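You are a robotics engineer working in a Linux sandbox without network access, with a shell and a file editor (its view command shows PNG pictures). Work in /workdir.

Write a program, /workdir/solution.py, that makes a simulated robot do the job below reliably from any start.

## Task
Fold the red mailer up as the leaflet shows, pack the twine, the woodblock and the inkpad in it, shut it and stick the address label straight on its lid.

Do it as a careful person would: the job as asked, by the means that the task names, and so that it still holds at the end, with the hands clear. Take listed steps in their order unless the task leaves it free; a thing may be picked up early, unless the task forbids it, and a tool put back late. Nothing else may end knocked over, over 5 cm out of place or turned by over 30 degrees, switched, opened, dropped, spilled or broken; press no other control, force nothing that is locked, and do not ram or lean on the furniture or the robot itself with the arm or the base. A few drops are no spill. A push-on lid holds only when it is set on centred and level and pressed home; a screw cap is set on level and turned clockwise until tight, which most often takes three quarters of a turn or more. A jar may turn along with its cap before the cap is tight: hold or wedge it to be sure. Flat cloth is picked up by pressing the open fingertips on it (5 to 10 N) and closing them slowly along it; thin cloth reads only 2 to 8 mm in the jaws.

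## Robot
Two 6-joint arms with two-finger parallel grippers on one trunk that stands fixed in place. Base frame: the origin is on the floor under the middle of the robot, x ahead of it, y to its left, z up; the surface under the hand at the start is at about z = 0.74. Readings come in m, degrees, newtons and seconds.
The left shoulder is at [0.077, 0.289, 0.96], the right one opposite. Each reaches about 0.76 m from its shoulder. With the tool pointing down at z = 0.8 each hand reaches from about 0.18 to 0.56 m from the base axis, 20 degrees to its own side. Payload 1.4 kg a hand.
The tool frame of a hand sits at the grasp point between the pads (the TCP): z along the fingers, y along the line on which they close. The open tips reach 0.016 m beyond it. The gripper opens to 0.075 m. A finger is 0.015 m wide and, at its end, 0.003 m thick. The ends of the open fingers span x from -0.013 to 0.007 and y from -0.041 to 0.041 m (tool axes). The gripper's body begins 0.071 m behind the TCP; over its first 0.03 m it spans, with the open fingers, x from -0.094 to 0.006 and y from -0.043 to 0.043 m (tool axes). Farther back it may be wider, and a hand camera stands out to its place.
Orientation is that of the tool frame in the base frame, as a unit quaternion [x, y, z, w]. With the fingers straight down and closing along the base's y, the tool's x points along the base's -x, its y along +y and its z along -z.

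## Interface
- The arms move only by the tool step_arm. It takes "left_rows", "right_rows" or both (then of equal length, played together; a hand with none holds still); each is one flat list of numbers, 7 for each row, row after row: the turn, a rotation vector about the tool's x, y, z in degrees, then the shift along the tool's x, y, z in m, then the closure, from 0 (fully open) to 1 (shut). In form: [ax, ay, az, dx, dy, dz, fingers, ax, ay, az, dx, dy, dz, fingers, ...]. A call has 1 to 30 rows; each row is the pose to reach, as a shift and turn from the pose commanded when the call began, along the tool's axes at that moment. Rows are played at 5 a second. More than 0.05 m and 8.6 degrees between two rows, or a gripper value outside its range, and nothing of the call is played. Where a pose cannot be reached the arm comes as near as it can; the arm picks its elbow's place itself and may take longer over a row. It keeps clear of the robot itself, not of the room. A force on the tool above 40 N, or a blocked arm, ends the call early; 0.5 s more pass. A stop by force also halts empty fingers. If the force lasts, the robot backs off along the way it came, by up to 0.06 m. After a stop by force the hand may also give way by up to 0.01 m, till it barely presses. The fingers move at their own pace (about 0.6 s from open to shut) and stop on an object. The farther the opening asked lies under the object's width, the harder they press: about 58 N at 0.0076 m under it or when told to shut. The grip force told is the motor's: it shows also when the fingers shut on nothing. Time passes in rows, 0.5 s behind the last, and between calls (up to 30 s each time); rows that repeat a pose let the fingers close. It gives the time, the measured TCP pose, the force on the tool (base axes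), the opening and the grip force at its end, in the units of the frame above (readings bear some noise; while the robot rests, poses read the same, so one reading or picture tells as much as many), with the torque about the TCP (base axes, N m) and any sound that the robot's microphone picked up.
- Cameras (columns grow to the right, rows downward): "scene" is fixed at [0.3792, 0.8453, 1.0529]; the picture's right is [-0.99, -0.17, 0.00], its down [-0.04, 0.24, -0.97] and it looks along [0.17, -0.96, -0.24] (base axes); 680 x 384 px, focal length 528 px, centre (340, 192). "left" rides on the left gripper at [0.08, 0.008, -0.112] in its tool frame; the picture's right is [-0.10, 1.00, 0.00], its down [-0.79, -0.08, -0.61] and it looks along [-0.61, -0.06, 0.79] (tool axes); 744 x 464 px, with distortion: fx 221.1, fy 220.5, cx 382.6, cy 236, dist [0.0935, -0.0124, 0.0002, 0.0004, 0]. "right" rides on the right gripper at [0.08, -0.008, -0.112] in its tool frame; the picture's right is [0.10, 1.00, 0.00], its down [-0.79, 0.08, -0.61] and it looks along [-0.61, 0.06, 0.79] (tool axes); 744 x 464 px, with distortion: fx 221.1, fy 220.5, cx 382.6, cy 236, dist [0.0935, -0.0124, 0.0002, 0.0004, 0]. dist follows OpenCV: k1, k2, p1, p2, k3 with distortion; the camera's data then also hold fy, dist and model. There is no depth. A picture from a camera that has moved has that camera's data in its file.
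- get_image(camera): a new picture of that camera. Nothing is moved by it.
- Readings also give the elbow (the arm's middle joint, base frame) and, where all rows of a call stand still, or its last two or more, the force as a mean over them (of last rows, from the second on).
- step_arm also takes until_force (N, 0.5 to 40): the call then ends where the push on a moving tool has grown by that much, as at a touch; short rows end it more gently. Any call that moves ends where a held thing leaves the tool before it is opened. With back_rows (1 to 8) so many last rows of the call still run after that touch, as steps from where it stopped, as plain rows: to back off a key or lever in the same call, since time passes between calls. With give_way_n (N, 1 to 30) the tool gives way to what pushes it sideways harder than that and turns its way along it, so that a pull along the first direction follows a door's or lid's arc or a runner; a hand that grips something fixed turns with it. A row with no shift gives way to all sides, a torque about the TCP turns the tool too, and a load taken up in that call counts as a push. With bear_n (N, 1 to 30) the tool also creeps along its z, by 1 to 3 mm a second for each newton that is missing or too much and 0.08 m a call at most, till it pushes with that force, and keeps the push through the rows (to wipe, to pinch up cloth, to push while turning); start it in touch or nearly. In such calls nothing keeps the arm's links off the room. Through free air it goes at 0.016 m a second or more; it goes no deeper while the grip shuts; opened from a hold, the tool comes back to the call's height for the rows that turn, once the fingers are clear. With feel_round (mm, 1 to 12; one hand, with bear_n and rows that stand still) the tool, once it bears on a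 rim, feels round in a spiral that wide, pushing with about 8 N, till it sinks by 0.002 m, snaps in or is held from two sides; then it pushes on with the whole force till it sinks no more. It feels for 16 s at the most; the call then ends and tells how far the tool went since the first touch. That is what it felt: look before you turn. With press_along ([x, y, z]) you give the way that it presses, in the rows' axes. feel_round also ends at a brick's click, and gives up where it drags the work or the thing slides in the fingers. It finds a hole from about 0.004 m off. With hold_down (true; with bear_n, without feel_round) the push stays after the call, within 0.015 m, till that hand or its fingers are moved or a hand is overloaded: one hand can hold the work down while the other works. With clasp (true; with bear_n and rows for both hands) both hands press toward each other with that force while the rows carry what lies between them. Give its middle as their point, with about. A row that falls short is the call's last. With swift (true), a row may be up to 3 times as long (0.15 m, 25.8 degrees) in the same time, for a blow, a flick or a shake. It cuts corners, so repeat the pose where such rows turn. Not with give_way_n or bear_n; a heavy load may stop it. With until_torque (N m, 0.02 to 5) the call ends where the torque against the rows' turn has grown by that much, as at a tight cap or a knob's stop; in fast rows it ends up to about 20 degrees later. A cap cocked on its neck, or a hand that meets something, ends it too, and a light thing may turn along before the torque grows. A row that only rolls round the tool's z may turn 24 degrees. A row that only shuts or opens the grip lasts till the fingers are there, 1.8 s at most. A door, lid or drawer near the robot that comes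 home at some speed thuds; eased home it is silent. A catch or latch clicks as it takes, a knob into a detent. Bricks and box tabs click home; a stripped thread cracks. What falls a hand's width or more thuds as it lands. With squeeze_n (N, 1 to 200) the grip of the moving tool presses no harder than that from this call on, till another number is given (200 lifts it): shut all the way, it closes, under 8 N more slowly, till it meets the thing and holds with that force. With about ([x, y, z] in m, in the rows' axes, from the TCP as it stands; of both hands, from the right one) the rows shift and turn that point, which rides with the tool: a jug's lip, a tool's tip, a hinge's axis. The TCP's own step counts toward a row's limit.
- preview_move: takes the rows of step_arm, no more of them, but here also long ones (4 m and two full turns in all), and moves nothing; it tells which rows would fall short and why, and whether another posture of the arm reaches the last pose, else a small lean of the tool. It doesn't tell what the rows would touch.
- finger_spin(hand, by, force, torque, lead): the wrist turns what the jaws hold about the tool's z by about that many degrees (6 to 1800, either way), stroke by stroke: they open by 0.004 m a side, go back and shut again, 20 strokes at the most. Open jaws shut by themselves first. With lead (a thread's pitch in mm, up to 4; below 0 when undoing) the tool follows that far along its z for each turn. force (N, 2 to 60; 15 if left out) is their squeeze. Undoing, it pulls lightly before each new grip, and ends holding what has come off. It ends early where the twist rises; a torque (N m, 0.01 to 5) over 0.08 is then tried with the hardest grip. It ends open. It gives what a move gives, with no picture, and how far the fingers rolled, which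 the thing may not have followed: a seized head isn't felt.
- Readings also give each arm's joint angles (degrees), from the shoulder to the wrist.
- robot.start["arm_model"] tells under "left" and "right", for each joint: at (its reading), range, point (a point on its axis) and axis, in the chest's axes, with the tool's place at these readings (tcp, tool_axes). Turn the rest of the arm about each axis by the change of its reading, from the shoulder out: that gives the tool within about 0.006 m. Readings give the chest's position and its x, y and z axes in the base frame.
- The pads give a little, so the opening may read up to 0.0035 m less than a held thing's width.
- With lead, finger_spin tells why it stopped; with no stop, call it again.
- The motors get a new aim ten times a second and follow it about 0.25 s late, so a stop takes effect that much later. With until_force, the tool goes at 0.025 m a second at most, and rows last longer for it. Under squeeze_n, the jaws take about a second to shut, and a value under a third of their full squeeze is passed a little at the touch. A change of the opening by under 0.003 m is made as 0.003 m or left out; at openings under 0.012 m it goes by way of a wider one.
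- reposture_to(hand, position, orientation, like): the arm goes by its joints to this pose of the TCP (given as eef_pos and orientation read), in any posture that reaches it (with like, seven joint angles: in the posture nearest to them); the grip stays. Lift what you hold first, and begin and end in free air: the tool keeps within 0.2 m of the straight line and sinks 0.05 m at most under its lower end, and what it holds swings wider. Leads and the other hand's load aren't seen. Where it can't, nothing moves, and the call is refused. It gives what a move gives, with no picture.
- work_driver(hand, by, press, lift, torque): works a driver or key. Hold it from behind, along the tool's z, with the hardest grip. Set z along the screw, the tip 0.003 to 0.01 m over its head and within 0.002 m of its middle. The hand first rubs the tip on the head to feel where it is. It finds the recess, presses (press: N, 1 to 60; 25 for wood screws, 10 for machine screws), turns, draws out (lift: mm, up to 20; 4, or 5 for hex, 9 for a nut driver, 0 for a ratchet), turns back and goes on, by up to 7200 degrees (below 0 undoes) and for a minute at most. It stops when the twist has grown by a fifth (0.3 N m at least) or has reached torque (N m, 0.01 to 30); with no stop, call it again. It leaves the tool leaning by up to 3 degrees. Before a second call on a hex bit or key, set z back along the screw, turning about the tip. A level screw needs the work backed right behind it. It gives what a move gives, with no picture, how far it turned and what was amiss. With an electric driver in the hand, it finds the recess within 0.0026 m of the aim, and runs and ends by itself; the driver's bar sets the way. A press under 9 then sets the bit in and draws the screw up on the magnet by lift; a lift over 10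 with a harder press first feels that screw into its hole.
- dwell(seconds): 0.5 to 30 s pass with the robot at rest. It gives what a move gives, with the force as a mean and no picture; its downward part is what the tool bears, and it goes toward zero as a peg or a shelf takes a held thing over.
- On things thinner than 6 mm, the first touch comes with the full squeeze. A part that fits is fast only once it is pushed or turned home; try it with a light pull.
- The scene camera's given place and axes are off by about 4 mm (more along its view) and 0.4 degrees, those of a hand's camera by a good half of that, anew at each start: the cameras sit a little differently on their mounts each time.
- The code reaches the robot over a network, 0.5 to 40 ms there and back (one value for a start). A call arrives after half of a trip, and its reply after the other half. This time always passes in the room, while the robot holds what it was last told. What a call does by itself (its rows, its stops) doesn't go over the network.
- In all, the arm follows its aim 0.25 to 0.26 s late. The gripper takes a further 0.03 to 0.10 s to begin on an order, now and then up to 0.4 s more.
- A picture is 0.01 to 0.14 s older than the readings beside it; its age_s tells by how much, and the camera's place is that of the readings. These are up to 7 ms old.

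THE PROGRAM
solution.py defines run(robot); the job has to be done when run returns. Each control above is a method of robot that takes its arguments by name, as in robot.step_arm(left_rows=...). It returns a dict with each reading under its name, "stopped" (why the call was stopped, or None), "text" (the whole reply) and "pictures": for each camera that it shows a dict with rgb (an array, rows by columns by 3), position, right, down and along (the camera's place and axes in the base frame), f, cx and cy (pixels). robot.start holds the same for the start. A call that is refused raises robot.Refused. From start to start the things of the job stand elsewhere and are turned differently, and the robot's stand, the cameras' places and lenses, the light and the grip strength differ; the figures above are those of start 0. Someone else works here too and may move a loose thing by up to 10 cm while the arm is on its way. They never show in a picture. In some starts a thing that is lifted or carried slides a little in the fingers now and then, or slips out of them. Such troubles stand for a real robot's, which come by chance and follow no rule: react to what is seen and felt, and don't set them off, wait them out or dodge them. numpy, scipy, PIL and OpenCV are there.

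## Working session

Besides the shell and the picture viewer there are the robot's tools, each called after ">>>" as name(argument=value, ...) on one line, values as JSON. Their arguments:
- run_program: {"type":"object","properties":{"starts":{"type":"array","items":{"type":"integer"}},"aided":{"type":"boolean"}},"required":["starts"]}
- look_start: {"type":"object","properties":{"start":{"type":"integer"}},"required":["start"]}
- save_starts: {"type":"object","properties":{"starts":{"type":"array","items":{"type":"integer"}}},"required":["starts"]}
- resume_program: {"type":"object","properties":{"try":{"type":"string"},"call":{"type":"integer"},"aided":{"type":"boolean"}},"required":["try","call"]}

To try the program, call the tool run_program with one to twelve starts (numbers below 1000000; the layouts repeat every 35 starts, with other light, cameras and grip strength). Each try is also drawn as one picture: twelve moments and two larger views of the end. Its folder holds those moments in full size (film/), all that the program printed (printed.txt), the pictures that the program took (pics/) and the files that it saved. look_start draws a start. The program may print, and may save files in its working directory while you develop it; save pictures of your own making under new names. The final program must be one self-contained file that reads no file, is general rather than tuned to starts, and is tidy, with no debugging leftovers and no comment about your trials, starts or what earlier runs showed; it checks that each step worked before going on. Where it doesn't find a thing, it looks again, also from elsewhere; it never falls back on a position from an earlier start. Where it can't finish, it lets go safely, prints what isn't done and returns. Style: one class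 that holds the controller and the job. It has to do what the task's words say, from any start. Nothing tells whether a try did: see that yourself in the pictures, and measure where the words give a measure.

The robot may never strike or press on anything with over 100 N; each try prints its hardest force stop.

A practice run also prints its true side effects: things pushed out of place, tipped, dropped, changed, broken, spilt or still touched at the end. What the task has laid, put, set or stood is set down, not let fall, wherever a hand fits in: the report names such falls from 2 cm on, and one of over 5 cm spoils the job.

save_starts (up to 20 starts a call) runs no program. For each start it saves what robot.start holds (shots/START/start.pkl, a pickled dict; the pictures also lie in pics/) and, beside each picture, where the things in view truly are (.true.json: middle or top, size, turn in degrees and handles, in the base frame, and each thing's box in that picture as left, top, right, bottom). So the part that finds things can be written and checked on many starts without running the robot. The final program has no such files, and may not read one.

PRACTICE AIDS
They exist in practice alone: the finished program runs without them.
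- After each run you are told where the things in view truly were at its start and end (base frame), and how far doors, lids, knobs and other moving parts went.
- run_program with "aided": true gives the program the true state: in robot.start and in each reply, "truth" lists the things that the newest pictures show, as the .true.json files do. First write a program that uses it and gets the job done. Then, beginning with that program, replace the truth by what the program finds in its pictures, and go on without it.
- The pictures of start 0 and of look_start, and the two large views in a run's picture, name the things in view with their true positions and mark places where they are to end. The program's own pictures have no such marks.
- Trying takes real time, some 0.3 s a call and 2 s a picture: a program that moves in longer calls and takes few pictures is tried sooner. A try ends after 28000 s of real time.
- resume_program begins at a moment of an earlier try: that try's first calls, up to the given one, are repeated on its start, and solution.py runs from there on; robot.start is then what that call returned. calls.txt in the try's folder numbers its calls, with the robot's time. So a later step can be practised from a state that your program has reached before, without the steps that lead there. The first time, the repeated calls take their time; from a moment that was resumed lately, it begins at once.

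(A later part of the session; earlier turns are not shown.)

>>> run_program(starts=[138,114,121,122,126,127,128,129,131,173], aided=true)

```text
start 138: the program ran to its end; ended at 998 s after 568 calls; force stops 0; side effects: none; picture: runs/086_start138/film.png
truly, at the start (base frame, m): red mailer middle [0.284, -0.236, 0.741], turned -103.0 degrees; twine middle [0.422, 0.033, 0.749], turned 81.0 degrees; red mailer inside top [0.288, -0.237, 0.743], turned -103.0 degrees; woodblock middle [0.305, 0.047, 0.749], turned 85.0 degrees; inkpad middle [0.477, -0.094, 0.749], turned -172.0 degrees; address label middle [0.079, -0.589, 0.815], turned -140.0 degrees; red mailer left inner wall middle [0.325, -0.059, 0.741], turned to 0.0 degrees (shut 90.0, open 0.0); red mailer left wall top middle [0.318, -0.09, 0.741], turned to 0.0 degrees (shut 90.0, open 0.0); red mailer left front ear middle [0.227, -0.11, 0.741], turned to -0.0 degrees (shut 90.0, open 0.0); red mailer left outer wall middle [0.311, -0.122, 0.741], turned to -0.0 degrees (shut 90.0, open 0.0); red mailer left back ear middle [0.391, -0.148, 0.741], turned to 0.0 degrees (shut 90.0, open 0.0); red mailer right outer wall middle [0.258, -0.351, 0.741], turned to -0.0 degrees (shut 90.0, open 0.0); red mailer back wall middle [0.368, -0.256, 0.741], turned to -0.0 degrees (shut 90.0, open 0.0); red mailer right wall top middle [0.251, -0.382, 0.741], turned to 0.0 degrees (shut 90.0, open 0.0); red mailer front wall middle [0.201, -0.217, 0.741], turned to 0.0 degrees (shut 90.0, open 0.0); red mailer right back ear middle [0.342, -0.362, 0.741], turned to 0.0 degrees (shut 90.0, open 0.0)
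truly, at the end (base frame, m): address label middle [0.447, -0.086, 0.799], turned -94.0 degrees; red mailer right wall top middle [0.447, -0.151, 0.8], turned to 84.8 degrees (shut 90.0, open 0.0); red mailer right outer wall middle [0.447, -0.154, 0.771], turned to 89.5 degrees (shut 90.0, open 0.0); leaflet middle [0.536, -0.517, 0.873], turned -140.0 degrees; red mailer right inner wall middle [0.448, -0.147, 0.772], turned to 94.4 degrees (shut 90.0, open 0.0); label feeder middle [0.107, -0.622, 0.777], turned -140.0 degrees; red mailer front wall middle [0.394, -0.063, 0.77], turned to 89.4 degrees (shut 90.0, open 0.0); red mailer lid middle [0.451, -0.066, 0.797], turned to 91.5 degrees (shut 90.0, open 0.0); red mailer left wall top middle [0.454, 0.02, 0.8], turned to 84.9 degrees (shut 90.0, open 0.0); red mailer left outer wall middle [0.454, 0.023, 0.771], turned to 89.5 degrees (shut 90.0, open 0.0); red mailer back wall middle [0.507, -0.068, 0.771], turned to 90.9 degrees (shut 90.0, open 0.0); red mailer left lid wing middle [0.454, 0.007, 0.776], turned to 103.3 degrees (shut 90.0, open 0.0)
truly, parts that move: red mailer left inner wall turns from 90 (shut) to 0 (open) degrees: 0 at the start, 0 to 109.9 on the way, 94.4 at the end; red mailer left wall top turns from 90 (shut) to 0 (open) degrees: 0 at the start, 0 to 99.1 on the way, 84.9 at the end; red mailer left front ear turns from 90 (shut) to 0 (open) degrees: -0 at the start, -57.8 to 162.1 on the way, 89.5 at the end; red mailer left outer wall turns from 90 (shut) to 0 (open) degrees: -0 at the start, -0 to 90.4 on the way, 89.5 at the end; red mailer left back ear turns from 90 (shut) to 0 (open) degrees: 0 at the start, -52.9 to 172 on the way, 89.5 at the end; red mailer right outer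 wall turns from 90 (shut) to 0 (open) degrees: -0 at the start, -0.1 to 90.4 on the way, 89.5 at the end; red mailer back wall turns from 90 (shut) to 0 (open) degrees: -0 at the start, -0.1 to 155.3 on the way, 90.9 at the end; red mailer right wall top turns from 90 (shut) to 0 (open) degrees: 0 at the start, 0 to 99.5 on the way, 84.8 at the end

start 114: the program ran to its end; ended at 654 s after 390 calls; force stops 0; side effects: kit box on the floor; picture: runs/086_start114/film.png
truly, at the start (base frame, m): red mailer middle [0.548, -0.07, 0.741], turned 115.0 degrees; twine middle [0.733, 0.188, 0.749], turned -88.0 degrees; red mailer inside top [0.544, -0.072, 0.743], turned 115.0 degrees; woodblock middle [0.604, 0.172, 0.749], turned 47.0 degrees; inkpad middle [0.401, 0.165, 0.749], turned -62.0 degrees; address label middle [0.442, -0.442, 0.815], turned -129.0 degrees; red mailer tuck flap middle [0.321, -0.174, 0.741], turned to -0.0 degrees (shut 90.0, open 0.0); red mailer left lid wing middle [0.434, -0.23, 0.741], turned to 0.0 degrees (shut 90.0, open 0.0); red mailer lid middle [0.394, -0.141, 0.741], turned to -0.0 degrees (shut 90.0, open 0.0); red mailer back wall middle [0.47, -0.106, 0.741], turned to -0.0 degrees (shut 90.0, open 0.0); red mailer left back ear middle [0.517, -0.205, 0.741], turned to 0.0 degrees (shut 90.0, open 0.0); red mailer right lid wing middle [0.352, -0.052, 0.741], turned to 0.0 degrees (shut 90.0, open 0.0); red mailer right back ear middle [0.425, -0.005, 0.741], turned to 0.0 degrees (shut 90.0, open 0.0); red mailer left outer wall middle [0.597, -0.177, 0.741], turned to -0.0 degrees (shut 90.0, open 0.0); red mailer left wall top middle [0.61, -0.206, 0.741], turned to 0.0 degrees (shut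 90.0, open 0.0); label feeder middle [0.475, -0.469, 0.777], turned -129.0 degrees
truly, at the end (base frame, m): red mailer middle [0.264, -0.052, 0.031], turned -84.0 degrees; twine middle [0.233, -0.072, 0.055], turned -51.0 degrees; red mailer inside top [0.268, -0.051, 0.033], turned -84.0 degrees; woodblock middle [0.394, 0.007, 0.749], turned -4.0 degrees; inkpad middle [0.545, 0.258, 0.749], turned -61.0 degrees; address label middle [0.442, -0.442, 0.815], turned -129.0 degrees; label feeder middle [0.475, -0.469, 0.777], turned -129.0 degrees; leaflet middle [0.937, -0.07, 0.873], turned -96.0 degrees
truly, parts that move: red mailer tuck flap turns from 90 (shut) to 0 (open) degrees: -0 at the start, -20 to 32.2 on the way, -1.9 at the end; red mailer left lid wing turns from 90 (shut) to 0 (open) degrees: 0 at the start, 0 to 1.5 on the way, 1.4 at the end; red mailer lid turns from 90 (shut) to 0 (open) degrees: -0 at the start, -33.2 to 10.3 on the way, -12.3 at the end; red mailer back wall turns from 90 (shut) to 0 (open) degrees: -0 at the start, -0.1 to 152.8 on the way, 91.2 at the end; red mailer left back ear turns from 90 (shut) to 0 (open) degrees: 0 at the start, -18.6 to 172 on the way, 89.5 at the end; red mailer right lid wing turns from 90 (shut) to 0 (open) degrees: 0 at the start, -0.8 to 0.3 on the way, -0.2 at the end; red mailer right back ear turns from 90 (shut) to 0 (open) degrees: 0 at the start, -43.6 to 161 on the way, 89.5 at the end; red mailer left outer wall turns from 90 (shut) to 0 (open) degrees: -0 at the start, -0.1 to 90.5 on the way, 89.5 at the end

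start 121: the program ran to its end; ended at 823 s after 517 calls; force stops 0; side effects: none; picture: runs/086_start121/film.png
truly, at the start (base frame, m): red mailer middle [0.421, -0.114, 0.741], turned -118.0 degrees; twine middle [0.291, 0.215, 0.749], turned 23.0 degrees; red mailer inside top [0.425, -0.116, 0.743], turned -118.0 degrees; woodblock middle [0.367, 0.164, 0.749], turned -63.0 degrees; inkpad middle [0.473, 0.183, 0.749], turned -129.0 degrees; address label middle [0.555, -0.447, 0.815], turned -78.0 degrees; red mailer right outer wall middle [0.366, -0.218, 0.741], turned to -0.0 degrees (shut 90.0, open 0.0); red mailer right front ear middle [0.295, -0.172, 0.741], turned to -0.0 degrees (shut 90.0, open 0.0); red mailer right wall top middle [0.351, -0.247, 0.741], turned to 0.0 degrees (shut 90.0, open 0.0); red mailer front wall middle [0.346, -0.075, 0.741], turned to 0.0 degrees (shut 90.0, open 0.0); red mailer right inner wall middle [0.336, -0.275, 0.741], turned to 0.0 degrees (shut 90.0, open 0.0); red mailer right back ear middle [0.444, -0.251, 0.741], turned to 0.0 degrees (shut 90.0, open 0.0); red mailer left front ear middle [0.398, 0.022, 0.741], turned to -0.0 degrees (shut 90.0, open 0.0); red mailer back wall middle [0.497, -0.155, 0.741], turned to -0.0 degrees (shut 90.0, open 0.0); red mailer right lid wing middle [0.526, -0.281, 0.741], turned to 0.0 degrees (shut 90.0, open 0.0); red mailer left outer wall middle [0.476, -0.011, 0.741], turned to -0.0 degrees (shut 90.0, open 0.0)
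truly, at the end (base frame, m): address label middle [0.447, -0.03, 0.799], turned -53.0 degrees; red mailer left wall top middle [0.385, 0.052, 0.8], turned to 84.3 degrees (shut 90.0, open 0.0); red mailer left outer wall middle [0.383, 0.054, 0.771], turned to 89.5 degrees (shut 90.0, open 0.0); red mailer left inner wall middle [0.387, 0.049, 0.772], turned to 95.0 degrees (shut 90.0, open 0.0); red mailer front wall middle [0.39, -0.05, 0.77], turned to 89.4 degrees (shut 90.0, open 0.0); red mailer right wall top middle [0.487, -0.085, 0.8], turned to 84.8 degrees (shut 90.0, open 0.0); label feeder middle [0.597, -0.438, 0.777], turned -78.0 degrees; red mailer right outer wall middle [0.489, -0.087, 0.771], turned to 89.5 degrees (shut 90.0, open 0.0); red mailer right inner wall middle [0.484, -0.082, 0.772], turned to 94.5 degrees (shut 90.0, open 0.0); red mailer lid middle [0.436, -0.016, 0.797], turned to 91.5 degrees (shut 90.0, open 0.0); red mailer back wall middle [0.481, 0.017, 0.771], turned to 90.9 degrees (shut 90.0, open 0.0); folded red t-shirt middle [0.445, -0.695, 0.771], turned -89.0 degrees; folded red t-shirt middle [0.455, -0.691, 0.75], turned -91.0 degrees
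truly, parts that move: red mailer right outer wall turns from 90 (shut) to 0 (open) degrees: -0 at the start, -0 to 90.5 on the way, 89.5 at the end; red mailer right front ear turns from 90 (shut) to 0 (open) degrees: -0 at the start, -42.8 to 167 on the way, 89.5 at the end; red mailer right wall top turns from 90 (shut) to 0 (open) degrees: 0 at the start, -0.1 to 99.4 on the way, 84.8 at the end; red mailer front wall turns from 90 (shut) to 0 (open) degrees: 0 at the start, 0 to 152.6 on the way, 89.4 at the end; red mailer right inner wall turns from 90 (shut) to 0 (open) degrees: 0 at the start, 0 to 106.9 on the way, 94.5 at the end; red mailer right back ear turns from 90 (shut) to 0 (open) degrees: 0 at the start, -64.2 to 166.8 on the way, 89.5 at the end; red mailer left front ear turns from 90 (shut) to 0 (open) degrees: -0 at the start, -42.8 to 162.4 on the way, 89.5 at the end; red mailer back wall turns from 90 (shut) to 0 (open) degrees: -0 at the start, -0.1 to 158.5 on the way, 90.9 at the end

start 122: the program ran to its end; ended at 735 s after 478 calls; force stops 0; side effects: kit box lid is still touched; picture: runs/086_start122/film.png
truly, at the start (base frame, m): red mailer middle [0.494, -0.114, 0.741], turned 107.0 degrees; twine middle [0.336, 0.066, 0.749], turned -17.0 degrees; red mailer inside top [0.491, -0.115, 0.743], turned 107.0 degrees; woodblock middle [0.423, 0.191, 0.749], turned 118.0 degrees; inkpad middle [0.584, 0.114, 0.749], turned -151.0 degrees; address label middle [0.429, -0.405, 0.815], turned -118.0 degrees; red mailer tuck flap middle [0.256, -0.187, 0.741], turned to -0.0 degrees (shut 90.0, open 0.0); red mailer lid middle [0.332, -0.164, 0.741], turned to -0.0 degrees (shut 90.0, open 0.0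); red mailer right lid wing middle [0.303, -0.07, 0.741], turned to 0.0 degrees (shut 90.0, open 0.0); red mailer left lid wing middle [0.36, -0.258, 0.741], turned to 0.0 degrees (shut 90.0, open 0.0); red mailer back wall middle [0.412, -0.139, 0.741], turned to -0.0 degrees (shut 90.0, open 0.0); red mailer right back ear middle [0.382, -0.034, 0.741], turned to 0.0 degrees (shut 90.0, open 0.0); red mailer left back ear middle [0.446, -0.244, 0.741], turned to 0.0 degrees (shut 90.0, open 0.0); red mailer right outer wall middle [0.46, -0.002, 0.741], turned to -0.0 degrees (shut 90.0, open 0.0); red mailer left outer wall middle [0.529, -0.227, 0.741], turned to -0.0 degrees (shut 90.0, open 0.0); red mailer right wall top middle [0.451, 0.029, 0.741], turned to 0.0 degrees (shut 90.0, open 0.0)
truly, at the end (base frame, m): red mailer middle [0.476, 0.017, 0.741], turned -124.0 degrees; twine middle [0.484, -0.017, 0.752], turned -13.0 degrees; red mailer inside top [0.479, 0.015, 0.743], turned -124.0 degrees; woodblock middle [0.496, 0.048, 0.752], turned 141.0 degrees; inkpad middle [0.437, 0.01, 0.752], turned 147.0 degrees; address label middle [0.429, -0.405, 0.815], turned -118.0 degrees; red mailer tuck flap middle [0.428, 0.049, 0.873], turned to -8.9 degrees (shut 90.0, open 0.0); red mailer lid middle [0.483, 0.012, 0.828], turned to 57.7 degrees (shut 90.0, open 0.0); red mailer right lid wing middle [0.433, -0.041, 0.811], turned to 101.7 degrees (shut 90.0, open 0.0); red mailer front wall middle [0.429, 0.049, 0.77], turned to 89.4 degrees (shut 90.0, open 0.0); red mailer right wall top middle [0.428, -0.054, 0.8], turned to 81.5 degrees (shut 90.0, open 0.0); red mailer left lid wing middle [0.514, 0.079, 0.811], turned to 103.1 degrees (shut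 90.0, open 0.0); red mailer left wall top middle [0.524, 0.088, 0.8], turned to 84.8 degrees (shut 90.0, open 0.0); red mailer right front ear middle [0.402, -0.036, 0.769], turned to 89.5 degrees (shut 90.0, open 0.0); red mailer right inner wall middle [0.431, -0.05, 0.772], turned to 97.7 degrees (shut 90.0, open 0.0); red mailer right outer wall middle [0.427, -0.056, 0.771], turned to 89.6 degrees (shut 90.0, open 0.0)
truly, parts that move: red mailer tuck flap turns from 90 (shut) to 0 (open) degrees: -0 at the start, -57.3 to 116 on the way, -8.9 at the end; red mailer lid turns from 90 (shut) to 0 (open) degrees: -0 at the start, -40 to 89.4 on the way, 57.7 at the end; red mailer right lid wing turns from 90 (shut) to 0 (open) degrees: 0 at the start, -0.7 to 172 on the way, 101.7 at the end; red mailer left lid wing turns from 90 (shut) to 0 (open) degrees: 0 at the start, 0 to 172 on the way, 103.1 at the end; red mailer back wall turns from 90 (shut) to 0 (open) degrees: -0 at the start, -0.1 to 154.6 on the way, 89.7 at the end; red mailer right back ear turns from 90 (shut) to 0 (open) degrees: 0 at the start, -50.6 to 164.1 on the way, 89.5 at the end; red mailer left back ear turns from 90 (shut) to 0 (open) degrees: 0 at the start, -50.6 to 172 on the way, 89.5 at the end; red mailer right outer wall turns from 90 (shut) to 0 (open) degrees: -0 at the start, -0 to 90.4 on the way, 89.6 at the end

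start 126: the program ran to its end; ended at 793 s after 494 calls; force stops 0; side effects: none; picture: runs/086_start126/film.png
truly, at the start (base frame, m): red mailer middle [0.371, -0.085, 0.741], turned 70.0 degrees; twine middle [0.549, 0.146, 0.749], turned -103.0 degrees; red mailer inside top [0.368, -0.083, 0.743], turned 70.0 degrees; woodblock middle [0.333, 0.173, 0.749], turned 78.0 degrees; inkpad middle [0.579, 0.226, 0.749], turned 177.0 degrees; address label middle [0.515, -0.388, 0.815], turned -55.0 degrees; red mailer right inner wall middle [0.435, 0.085, 0.741], turned to 0.0 degrees (shut 90.0, open 0.0); red mailer left back ear middle [0.254, -0.158, 0.741], turned to 0.0 degrees (shut 90.0, open 0.0); red mailer left outer wall middle [0.33, -0.195, 0.741], turned to -0.0 degrees (shut 90.0, open 0.0); red mailer right back ear middle [0.331, 0.048, 0.741], turned to 0.0 degrees (shut 90.0, open 0.0); red mailer back wall middle [0.291, -0.055, 0.741], turned to -0.0 degrees (shut 90.0, open 0.0); red mailer right wall top middle [0.424, 0.056, 0.741], turned to 0.0 degrees (shut 90.0, open 0.0); red mailer left wall top middle [0.319, -0.225, 0.741], turned to 0.0 degrees (shut 90.0, open 0.0); red mailer right lid wing middle [0.246, 0.067, 0.741], turned to 0.0 degrees (shut 90.0, open 0.0); red mailer right outer wall middle [0.412, 0.025, 0.741], turned to -0.0 degrees (shut 90.0, open 0.0); red mailer left inner wall middle [0.308, -0.255, 0.741], turned to 0.0 degrees (shut 90.0, open 0.0)
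truly, at the end (base frame, m): address label middle [0.451, -0.046, 0.799], turned -47.0 degrees; label feeder middle [0.551, -0.363, 0.777], turned -55.0 degrees; red mailer front wall middle [0.396, -0.075, 0.77], turned to 89.4 degrees (shut 90.0, open 0.0); red mailer right wall top middle [0.496, -0.098, 0.8], turned to 82.1 degrees (shut 90.0, open 0.0); red mailer left wall top middle [0.379, 0.026, 0.8], turned to 85.7 degrees (shut 90.0, open 0.0); folded red t-shirt middle [0.395, -0.645, 0.771], turned -89.0 degrees; red mailer right outer wall middle [0.498, -0.101, 0.771], turned to 89.6 degrees (shut 90.0, open 0.0); red mailer right inner wall middle [0.493, -0.096, 0.772], turned to 97.1 degrees (shut 90.0, open 0.0); folded red t-shirt middle [0.405, -0.641, 0.75], turned -91.0 degrees; red mailer left outer wall middle [0.377, 0.028, 0.771], turned to 89.5 degrees (shut 90.0, open 0.0); red mailer lid middle [0.438, -0.036, 0.797], turned to 91.5 degrees (shut 90.0, open 0.0); red mailer left inner wall middle [0.381, 0.023, 0.772], turned to 93.6 degrees (shut 90.0, open 0.0); red mailer back wall middle [0.478, 0.002, 0.771], turned to 90.9 degrees (shut 90.0, open 0.0)
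truly, parts that move: red mailer right inner wall turns from 90 (shut) to 0 (open) degrees: 0 at the start, 0 to 106.4 on the way, 97.1 at the end; red mailer left back ear turns from 90 (shut) to 0 (open) degrees: 0 at the start, -13.9 to 172 on the way, 89.5 at the end; red mailer left outer wall turns from 90 (shut) to 0 (open) degrees: -0 at the start, -0 to 90.5 on the way, 89.5 at the end; red mailer right back ear turns from 90 (shut) to 0 (open) degrees: 0 at the start, -35.1 to 158.2 on the way, 89.5 at the end; red mailer back wall turns from 90 (shut) to 0 (open) degrees: -0 at the start, -0.1 to 150.5 on the way, 90.9 at the end; red mailer right wall top turns from 90 (shut) to 0 (open) degrees: 0 at the start, 0 to 95.2 on the way, 82.1 at the end; red mailer left wall top turns from 90 (shut) to 0 (open) degrees: 0 at the start, 0 to 99.2 on the way, 85.7 at the end; red mailer right lid wing turns from 90 (shut) to 0 (open) degrees: 0 at the start, -1 to 172 on the way, 102 at the end

start 127: the program ran to its end; ended at 773 s after 473 calls; force stops 0; side effects: none; picture: runs/086_start127/film.png
truly, at the start (base frame, m): red mailer middle [0.468, -0.117, 0.741], turned -4.0 degrees; twine middle [0.611, 0.224, 0.749], turned 1.0 degrees; red mailer inside top [0.468, -0.113, 0.743], turned -4.0 degrees; woodblock middle [0.327, 0.157, 0.749], turned -15.0 degrees; inkpad middle [0.365, 0.245, 0.749], turned 68.0 degrees; address label middle [0.458, -0.44, 0.815], turned -90.0 degrees; red mailer left inner wall middle [0.287, -0.106, 0.741], turned to 0.0 degrees (shut 90.0, open 0.0); red mailer left wall top middle [0.318, -0.108, 0.741], turned to 0.0 degrees (shut 90.0, open 0.0); red mailer left front ear middle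 [0.353, -0.194, 0.741], turned to -0.0 degrees (shut 90.0, open 0.0); red mailer left outer wall middle [0.351, -0.11, 0.741], turned to -0.0 degrees (shut 90.0, open 0.0); red mailer left back ear middle [0.364, -0.026, 0.741], turned to 0.0 degrees (shut 90.0, open 0.0); red mailer front wall middle [0.463, -0.202, 0.741], turned to 0.0 degrees (shut 90.0, open 0.0); red mailer back wall middle [0.473, -0.031, 0.741], turned to -0.0 degrees (shut 90.0, open 0.0); red mailer left lid wing middle [0.381, 0.059, 0.741], turned to 0.0 degrees (shut 90.0, open 0.0); red mailer lid middle [0.479, 0.052, 0.741], turned to -0.0 degrees (shut 90.0, open 0.0); red mailer right front ear middle [0.572, -0.208, 0.741], turned to -0.0 degrees (shut 90.0, open 0.0)
truly, at the end (base frame, m): address label middle [0.449, -0.044, 0.799], turned -50.0 degrees; label feeder middle [0.501, -0.44, 0.777], turned -90.0 degrees; red mailer front wall middle [0.393, -0.067, 0.77], turned to 89.4 degrees (shut 90.0, open 0.0); red mailer left wall top middle [0.381, 0.035, 0.8], turned to 85.1 degrees (shut 90.0, open 0.0); red mailer right wall top middle [0.492, -0.094, 0.8], turned to 78.7 degrees (shut 90.0, open 0.0); red mailer left outer wall middle [0.378, 0.037, 0.771], turned to 89.5 degrees (shut 90.0, open 0.0); red mailer right outer wall middle [0.494, -0.097, 0.771], turned to 89.6 degrees (shut 90.0, open 0.0); red mailer left inner wall middle [0.383, 0.032, 0.772], turned to 94.1 degrees (shut 90.0, open 0.0); red mailer lid middle [0.437, -0.029, 0.797], turned to 91.5 degrees (shut 90.0, open 0.0); folded red t-shirt middle [0.445, -0.695, 0.771], turned -89.0 degrees; folded red t-shirt middle [0.455, -0.691, 0.75], turned -91.0 degrees
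truly, parts that move: red mailer left inner wall turns from 90 (shut) to 0 (open) degrees: 0 at the start, 0 to 105.9 on the way, 94.1 at the end; red mailer left wall top turns from 90 (shut) to 0 (open) degrees: 0 at the start, 0 to 99.1 on the way, 85.1 at the end; red mailer left front ear turns from 90 (shut) to 0 (open) degrees: -0 at the start, -36.6 to 163.5 on the way, 89.6 at the end; red mailer left outer wall turns from 90 (shut) to 0 (open) degrees: -0 at the start, -0 to 90.5 on the way, 89.5 at the end; red mailer left back ear turns from 90 (shut) to 0 (open) degrees: 0 at the start, -12.2 to 172 on the way, 89.5 at the end; red mailer front wall turns from 90 (shut) to 0 (open) degrees: 0 at the start, 0 to 151.2 on the way, 89.4 at the end; red mailer back wall turns from 90 (shut) to 0 (open) degrees: -0 at the start, -0.1 to 149.7 on the way, 90.9 at the end; red mailer left lid wing turns from 90 (shut) to 0 (open) degrees: 0 at the start, 0 to 172 on the way, 103.3 at the end

start 128: the program ran to its end; ended at 901 s after 566 calls; force stops 0; side effects: none; picture: runs/086_start128/film.png
truly, at the start (base frame, m): red mailer middle [0.37, -0.074, 0.741], turned -170.0 degrees; twine middle [0.336, 0.198, 0.749], turned -93.0 degrees; red mailer inside top [0.371, -0.077, 0.743], turned -170.0 degrees; woodblock middle [0.476, 0.176, 0.749], turned -18.0 degrees; inkpad middle [0.448, 0.288, 0.749], turned 175.0 degrees; address label middle [0.438, -0.411, 0.815], turned -72.0 degrees; red mailer back wall middle [0.386, -0.158, 0.741], turned to -0.0 degrees (shut 90.0, open 0.0); red mailer right back ear middle [0.278, -0.176, 0.741], turned to 0.0 degrees (shut 90.0, open 0.0); red mailer lid middle [0.401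, -0.24, 0.741], turned to -0.0 degrees (shut 90.0, open 0.0); red mailer right lid wing middle [0.304, -0.259, 0.741], turned to 0.0 degrees (shut 90.0, open 0.0); red mailer right outer wall middle [0.255, -0.095, 0.741], turned to -0.0 degrees (shut 90.0, open 0.0); red mailer left back ear middle [0.494, -0.136, 0.741], turned to 0.0 degrees (shut 90.0, open 0.0); red mailer right wall top middle [0.223, -0.101, 0.741], turned to 0.0 degrees (shut 90.0, open 0.0); red mailer left lid wing middle [0.498, -0.223, 0.741], turned to 0.0 degrees (shut 90.0, open 0.0); red mailer tuck flap middle [0.415, -0.319, 0.741], turned to -0.0 degrees (shut 90.0, open 0.0); red mailer front wall middle [0.355, 0.01, 0.741], turned to 0.0 degrees (shut 90.0, open 0.0)
truly, at the end (base frame, m): address label middle [0.387, -0.04, 0.799], turned -81.0 degrees; label feeder middle [0.479, -0.398, 0.777], turned -72.0 degrees; red mailer right wall top middle [0.396, -0.109, 0.8], turned to 80.1 degrees (shut 90.0, open 0.0); red mailer right outer wall middle [0.396, -0.112, 0.771], turned to 89.6 degrees (shut 90.0, open 0.0); red mailer right inner wall middle [0.395, -0.105, 0.772], turned to 99.1 degrees (shut 90.0, open 0.0); red mailer left wall top middle [0.371, 0.06, 0.8], turned to 87.5 degrees (shut 90.0, open 0.0); red mailer left outer wall middle [0.37, 0.063, 0.771], turned to 89.5 degrees (shut 90.0, open 0.0); red mailer left inner wall middle [0.372, 0.056, 0.771], turned to 91.8 degrees (shut 90.0, open 0.0); folded red t-shirt middle [0.345, -0.645, 0.771], turned -89.0 degrees; red mailer front wall middle [0.327, -0.033, 0.77], turned to 89.4 degrees (shut 90.0, open 0.0); folded red t-shirt middle [0.355, -0.641, 0.75], turned -91.0 degrees; red mailer lid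 middle [0.384, -0.024, 0.797], turned to 91.4 degrees (shut 90.0, open 0.0)
truly, parts that move: red mailer back wall turns from 90 (shut) to 0 (open) degrees: -0 at the start, -0.1 to 149.9 on the way, 91 at the end; red mailer right back ear turns from 90 (shut) to 0 (open) degrees: 0 at the start, -32.9 to 155.8 on the way, 89.5 at the end; red mailer lid turns from 90 (shut) to 0 (open) degrees: -0 at the start, -33.7 to 91.5 on the way, 91.4 at the end; red mailer right lid wing turns from 90 (shut) to 0 (open) degrees: 0 at the start, -1.2 to 172 on the way, 101.8 at the end; red mailer right outer wall turns from 90 (shut) to 0 (open) degrees: -0 at the start, -0 to 90.5 on the way, 89.6 at the end; red mailer left back ear turns from 90 (shut) to 0 (open) degrees: 0 at the start, -32.9 to 172 on the way, 89.5 at the end; red mailer right wall top turns from 90 (shut) to 0 (open) degrees: 0 at the start, 0 to 88.8 on the way, 80.1 at the end; red mailer left lid wing turns from 90 (shut) to 0 (open) degrees: 0 at the start, -0.1 to 172 on the way, 103 at the end

start 129: the program ran to its end; ended at 512 s after 336 calls; force stops 2, the hardest at 46 N; side effects: kit box front is still touched; kit box right inner is still touched; picture: runs/086_start129/film.png
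truly, at the start (base frame, m): red mailer middle [0.406, 0.137, 0.741], turned -126.0 degrees; twine middle [0.354, 0.357, 0.749], turned -175.0 degrees; red mailer inside top [0.409, 0.135, 0.743], turned -126.0 degrees; woodblock middle [0.438, 0.339, 0.749], turned 27.0 degrees; inkpad middle [0.654, 0.29, 0.749], turned 146.0 degrees; address label middle [0.334, -0.224, 0.815], turned -119.0 degrees; red mailer right inner wall middle [0.298, -0.009, 0.741], turned to 0.0 degrees (shut 90.0, open 0.0); red mailer right wall top middle [0.317, 0.016, 0.741], turned to 0.0 degrees (shut 90.0, open 0.0); red mailer right outer wall middle [0.336, 0.042, 0.741], turned to -0.0 degrees (shut 90.0, open 0.0); red mailer right front ear middle [0.273, 0.098, 0.741], turned to -0.0 degrees (shut 90.0, open 0.0); red mailer left front ear middle [0.403, 0.275, 0.741], turned to -0.0 degrees (shut 90.0, open 0.0); red mailer right back ear middle [0.408, -0.001, 0.741], turned to 0.0 degrees (shut 90.0, open 0.0); red mailer front wall middle [0.337, 0.187, 0.741], turned to 0.0 degrees (shut 90.0, open 0.0); red mailer left outer wall middle [0.475, 0.232, 0.741], turned to -0.0 degrees (shut 90.0, open 0.0); label feeder middle [0.372, -0.245, 0.777], turned -119.0 degrees; red mailer left wall top middle [0.494, 0.258, 0.741], turned to 0.0 degrees (shut 90.0, open 0.0)
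truly, at the end (base frame, m): red mailer middle [0.458, 0.209, 0.743], turned -80.0 degrees; red mailer inside top [0.462, 0.21, 0.744], turned -80.0 degrees; inkpad middle [0.654, 0.29, 0.749], turned 146.0 degrees; address label middle [0.334, -0.224, 0.815], turned -119.0 degrees; red mailer right inner wall middle [0.476, 0.113, 0.817], turned to 31.3 degrees (shut 90.0, open 0.0); red mailer right wall top middle [0.48, 0.092, 0.794], turned to 47.1 degrees (shut 90.0, open 0.0); red mailer left front ear middle [0.376, 0.304, 0.772], turned to -12.5 degrees (shut 90.0, open 0.0); red mailer front wall middle [0.402, 0.198, 0.772], turned to 87.4 degrees (shut 90.0, open 0.0); red mailer right front ear middle [0.441, 0.119, 0.77], turned to 91.2 degrees (shut 90.0, open 0.0); red mailer right outer wall middle [0.477, 0.106, 0.766], turned to 58.1 degrees (shut 90.0, open 0.0); red mailer left outer wall middle [0.437, 0.324, 0.745], turned to 0.6 degrees (shut 90.0, open 0.0); red mailer right back ear middle [0.527, 0.126, 0.777], turned to 68.9 degrees (shut 90.0, open 0.0); red mailer left wall top middle [0.431, 0.356, 0.746], turned to 0.8 degrees (shut 90.0, open 0.0); red mailer left inner wall middle [0.425, 0.387, 0.748], turned to 0.8 degrees (shut 90.0, open 0.0); red mailer left back ear middle [0.511, 0.33, 0.767], turned to -5.7 degrees (shut 90.0, open 0.0); red mailer back wall middle [0.53, 0.222, 0.767], turned to 56.5 degrees (shut 90.0, open 0.0)
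truly, parts that move: red mailer right inner wall turns from 90 (shut) to 0 (open) degrees: 0 at the start, 0 to 48.6 on the way, 31.3 at the end; red mailer right wall top turns from 90 (shut) to 0 (open) degrees: 0 at the start, 0 to 66.5 on the way, 47.1 at the end; red mailer right outer wall turns from 90 (shut) to 0 (open) degrees: -0 at the start, -0 to 91.7 on the way, 58.1 at the end; red mailer right front ear turns from 90 (shut) to 0 (open) degrees: -0 at the start, -33.2 to 163.9 on the way, 91.2 at the end; red mailer left front ear turns from 90 (shut) to 0 (open) degrees: -0 at the start, -12.7 to 0.1 on the way, -12.5 at the end; red mailer right back ear turns from 90 (shut) to 0 (open) degrees: 0 at the start, -39.4 to 159.8 on the way, 68.9 at the end; red mailer front wall turns from 90 (shut) to 0 (open) degrees: 0 at the start, 0 to 150.3 on the way, 87.4 at the end; red mailer left outer wall turns from 90 (shut) to 0 (open) degrees: -0 at the start, -0 to 5.6 on the way, 0.6 at the end

start 131: the program ran to its end; ended at 882 s after 533 calls; force stops 0; side effects: none; picture: runs/086_start131/film.png
truly, at the start (base frame, m): red mailer middle [0.421, 0.083, 0.741], turned -61.0 degrees; twine middle [0.221, 0.311, 0.749], turned 142.0 degrees; red mailer inside top [0.424, 0.085, 0.743], turned -61.0 degrees; woodblock middle [0.43, 0.366, 0.749], turned 90.0 degrees; inkpad middle [0.431, 0.291, 0.749], turned -20.0 degrees; address label middle [0.505, -0.259, 0.815], turned -63.0 degrees; red mailer front wall middle [0.346, 0.041, 0.741], turned to 0.0 degrees (shut 90.0, open 0.0); red mailer right front ear middle [0.401, -0.054, 0.741], turned to -0.0 degrees (shut 90.0, open 0.0); red mailer left front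 ear middle [0.293, 0.137, 0.741], turned to -0.0 degrees (shut 90.0, open 0.0); red mailer left inner wall middle [0.332, 0.241, 0.741], turned to 0.0 degrees (shut 90.0, open 0.0); red mailer left wall top middle [0.347, 0.213, 0.741], turned to 0.0 degrees (shut 90.0, open 0.0); red mailer right outer wall middle [0.478, -0.02, 0.741], turned to -0.0 degrees (shut 90.0, open 0.0); red mailer left outer wall middle [0.363, 0.185, 0.741], turned to -0.0 degrees (shut 90.0, open 0.0); red mailer right wall top middle [0.494, -0.048, 0.741], turned to 0.0 degrees (shut 90.0, open 0.0); red mailer left back ear middle [0.44, 0.22, 0.741], turned to 0.0 degrees (shut 90.0, open 0.0); red mailer right inner wall middle [0.51, -0.076, 0.741], turned to 0.0 degrees (shut 90.0, open 0.0)
truly, at the end (base frame, m): red mailer middle [0.442, -0.018, 0.741], turned -52.0 degrees; address label middle [0.454, -0.031, 0.799], turned -52.0 degrees; folded red t-shirt middle [0.395, -0.545, 0.771], turned -89.0 degrees; folded red t-shirt middle [0.405, -0.54, 0.75], turned -91.0 degrees; label feeder middle [0.544, -0.239, 0.777], turned -63.0 degrees; red mailer left wall top middle [0.389, 0.049, 0.8], turned to 87.4 degrees (shut 90.0, open 0.0); red mailer left outer wall middle [0.387, 0.052, 0.771], turned to 89.5 degrees (shut 90.0, open 0.0); red mailer front wall middle [0.397, -0.053, 0.77], turned to 89.4 degrees (shut 90.0, open 0.0); red mailer left inner wall middle [0.392, 0.046, 0.771], turned to 91.8 degrees (shut 90.0, open 0.0); red mailer tuck flap middle [0.399, -0.051, 0.769], turned to 88.0 degrees (shut 90.0, open 0.0); red mailer right wall top middle [0.494, -0.086, 0.8], turned to 81.3 degrees (shut 90.0, open 0.0); red mailer right outer wall middle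 [0.496, -0.088, 0.771], turned to 89.6 degrees (shut 90.0, open 0.0); red mailer lid middle [0.442, -0.018, 0.797], turned to 91.5 degrees (shut 90.0, open 0.0)
truly, parts that move: red mailer front wall turns from 90 (shut) to 0 (open) degrees: 0 at the start, 0 to 153.1 on the way, 89.4 at the end; red mailer right front ear turns from 90 (shut) to 0 (open) degrees: -0 at the start, -42.8 to 163.3 on the way, 89.5 at the end; red mailer left front ear turns from 90 (shut) to 0 (open) degrees: -0 at the start, -42.8 to 162.5 on the way, 89.5 at the end; red mailer left inner wall turns from 90 (shut) to 0 (open) degrees: 0 at the start, 0 to 110.4 on the way, 91.8 at the end; red mailer left wall top turns from 90 (shut) to 0 (open) degrees: 0 at the start, 0 to 99 on the way, 87.4 at the end; red mailer right outer wall turns from 90 (shut) to 0 (open) degrees: -0 at the start, -0 to 90.5 on the way, 89.6 at the end; red mailer left outer wall turns from 90 (shut) to 0 (open) degrees: -0 at the start, -0 to 90.5 on the way, 89.5 at the end; red mailer right wall top turns from 90 (shut) to 0 (open) degrees: 0 at the start, 0 to 97.8 on the way, 81.3 at the end

start 173: the program ran to its end; ended at 1021 s after 572 calls; force stops 0; side effects: none; picture: runs/086_start173/film.png
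truly, at the start (base frame, m): red mailer middle [0.284, -0.236, 0.741], turned -103.0 degrees; twine middle [0.422, 0.033, 0.749], turned 81.0 degrees; red mailer inside top [0.288, -0.237, 0.743], turned -103.0 degrees; woodblock middle [0.305, 0.047, 0.749], turned 85.0 degrees; inkpad middle [0.477, -0.094, 0.749], turned -172.0 degrees; address label middle [0.079, -0.589, 0.815], turned -140.0 degrees; red mailer right outer wall middle [0.258, -0.351, 0.741], turned to -0.0 degrees (shut 90.0, open 0.0); red mailer right wall top middle [0.251, -0.382, 0.741], turned to 0.0 degrees (shut 90.0, open 0.0); red mailer front wall middle [0.201, -0.217, 0.741], turned to 0.0 degrees (shut 90.0, open 0.0); red mailer right front ear middle [0.178, -0.324, 0.741], turned to -0.0 degrees (shut 90.0, open 0.0); red mailer back wall middle [0.368, -0.256, 0.741], turned to -0.0 degrees (shut 90.0, open 0.0); red mailer right back ear middle [0.342, -0.362, 0.741], turned to 0.0 degrees (shut 90.0, open 0.0); red mailer right inner wall middle [0.243, -0.413, 0.741], turned to 0.0 degrees (shut 90.0, open 0.0); red mailer left outer wall middle [0.311, -0.122, 0.741], turned to -0.0 degrees (shut 90.0, open 0.0); red mailer right lid wing middle [0.428, -0.37, 0.741], turned to 0.0 degrees (shut 90.0, open 0.0); red mailer lid middle [0.449, -0.274, 0.741], turned to -0.0 degrees (shut 90.0, open 0.0)
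truly, at the end (base frame, m): address label middle [0.481, -0.064, 0.799], turned -82.0 degrees; leaflet middle [0.526, -0.509, 0.873], turned -137.0 degrees; red mailer right wall top middle [0.492, -0.129, 0.8], turned to 81.0 degrees (shut 90.0, open 0.0); red mailer right outer wall middle [0.493, -0.132, 0.771], turned to 89.6 degrees (shut 90.0, open 0.0); red mailer right inner wall middle [0.492, -0.125, 0.772], turned to 98.2 degrees (shut 90.0, open 0.0); red mailer front wall middle [0.422, -0.055, 0.77], turned to 89.4 degrees (shut 90.0, open 0.0); label feeder middle [0.103, -0.609, 0.777], turned -142.0 degrees; red mailer left wall top middle [0.464, 0.039, 0.8], turned to 87.4 degrees (shut 90.0, open 0.0); red mailer lid middle [0.479, -0.045, 0.797], turned to 91.5 degrees (shut 90.0, open 0.0); red mailer left outer wall middle [0.464, 0.042, 0.771], turned to 89.5 degrees (shut 90.0, open 0.0); red mailer back wall middle [0.533, -0.036, 0.771], turned to 90.9 degrees (shut 90.0, open 0.0)
truly, parts that move: red mailer right outer wall turns from 90 (shut) to 0 (open) degrees: -0 at the start, -2 to 90.5 on the way, 89.6 at the end; red mailer right wall top turns from 90 (shut) to 0 (open) degrees: 0 at the start, 0 to 95 on the way, 81 at the end; red mailer front wall turns from 90 (shut) to 0 (open) degrees: 0 at the start, 0 to 151.3 on the way, 89.4 at the end; red mailer right front ear turns from 90 (shut) to 0 (open) degrees: -0 at the start, -37.3 to 165.3 on the way, 89.5 at the end; red mailer back wall turns from 90 (shut) to 0 (open) degrees: -0 at the start, -0.1 to 151.7 on the way, 90.9 at the end; red mailer right back ear turns from 90 (shut) to 0 (open) degrees: 0 at the start, -39.5 to 164.1 on the way, 89.5 at the end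; red mailer right inner wall turns from 90 (shut) to 0 (open) degrees: 0 at the start, 0 to 111.7 on the way, 98.2 at the end; red mailer left outer wall turns from 90 (shut) to 0 (open) degrees: -0 at the start, -0.1 to 90.5 on the way, 89.5 at the end
```

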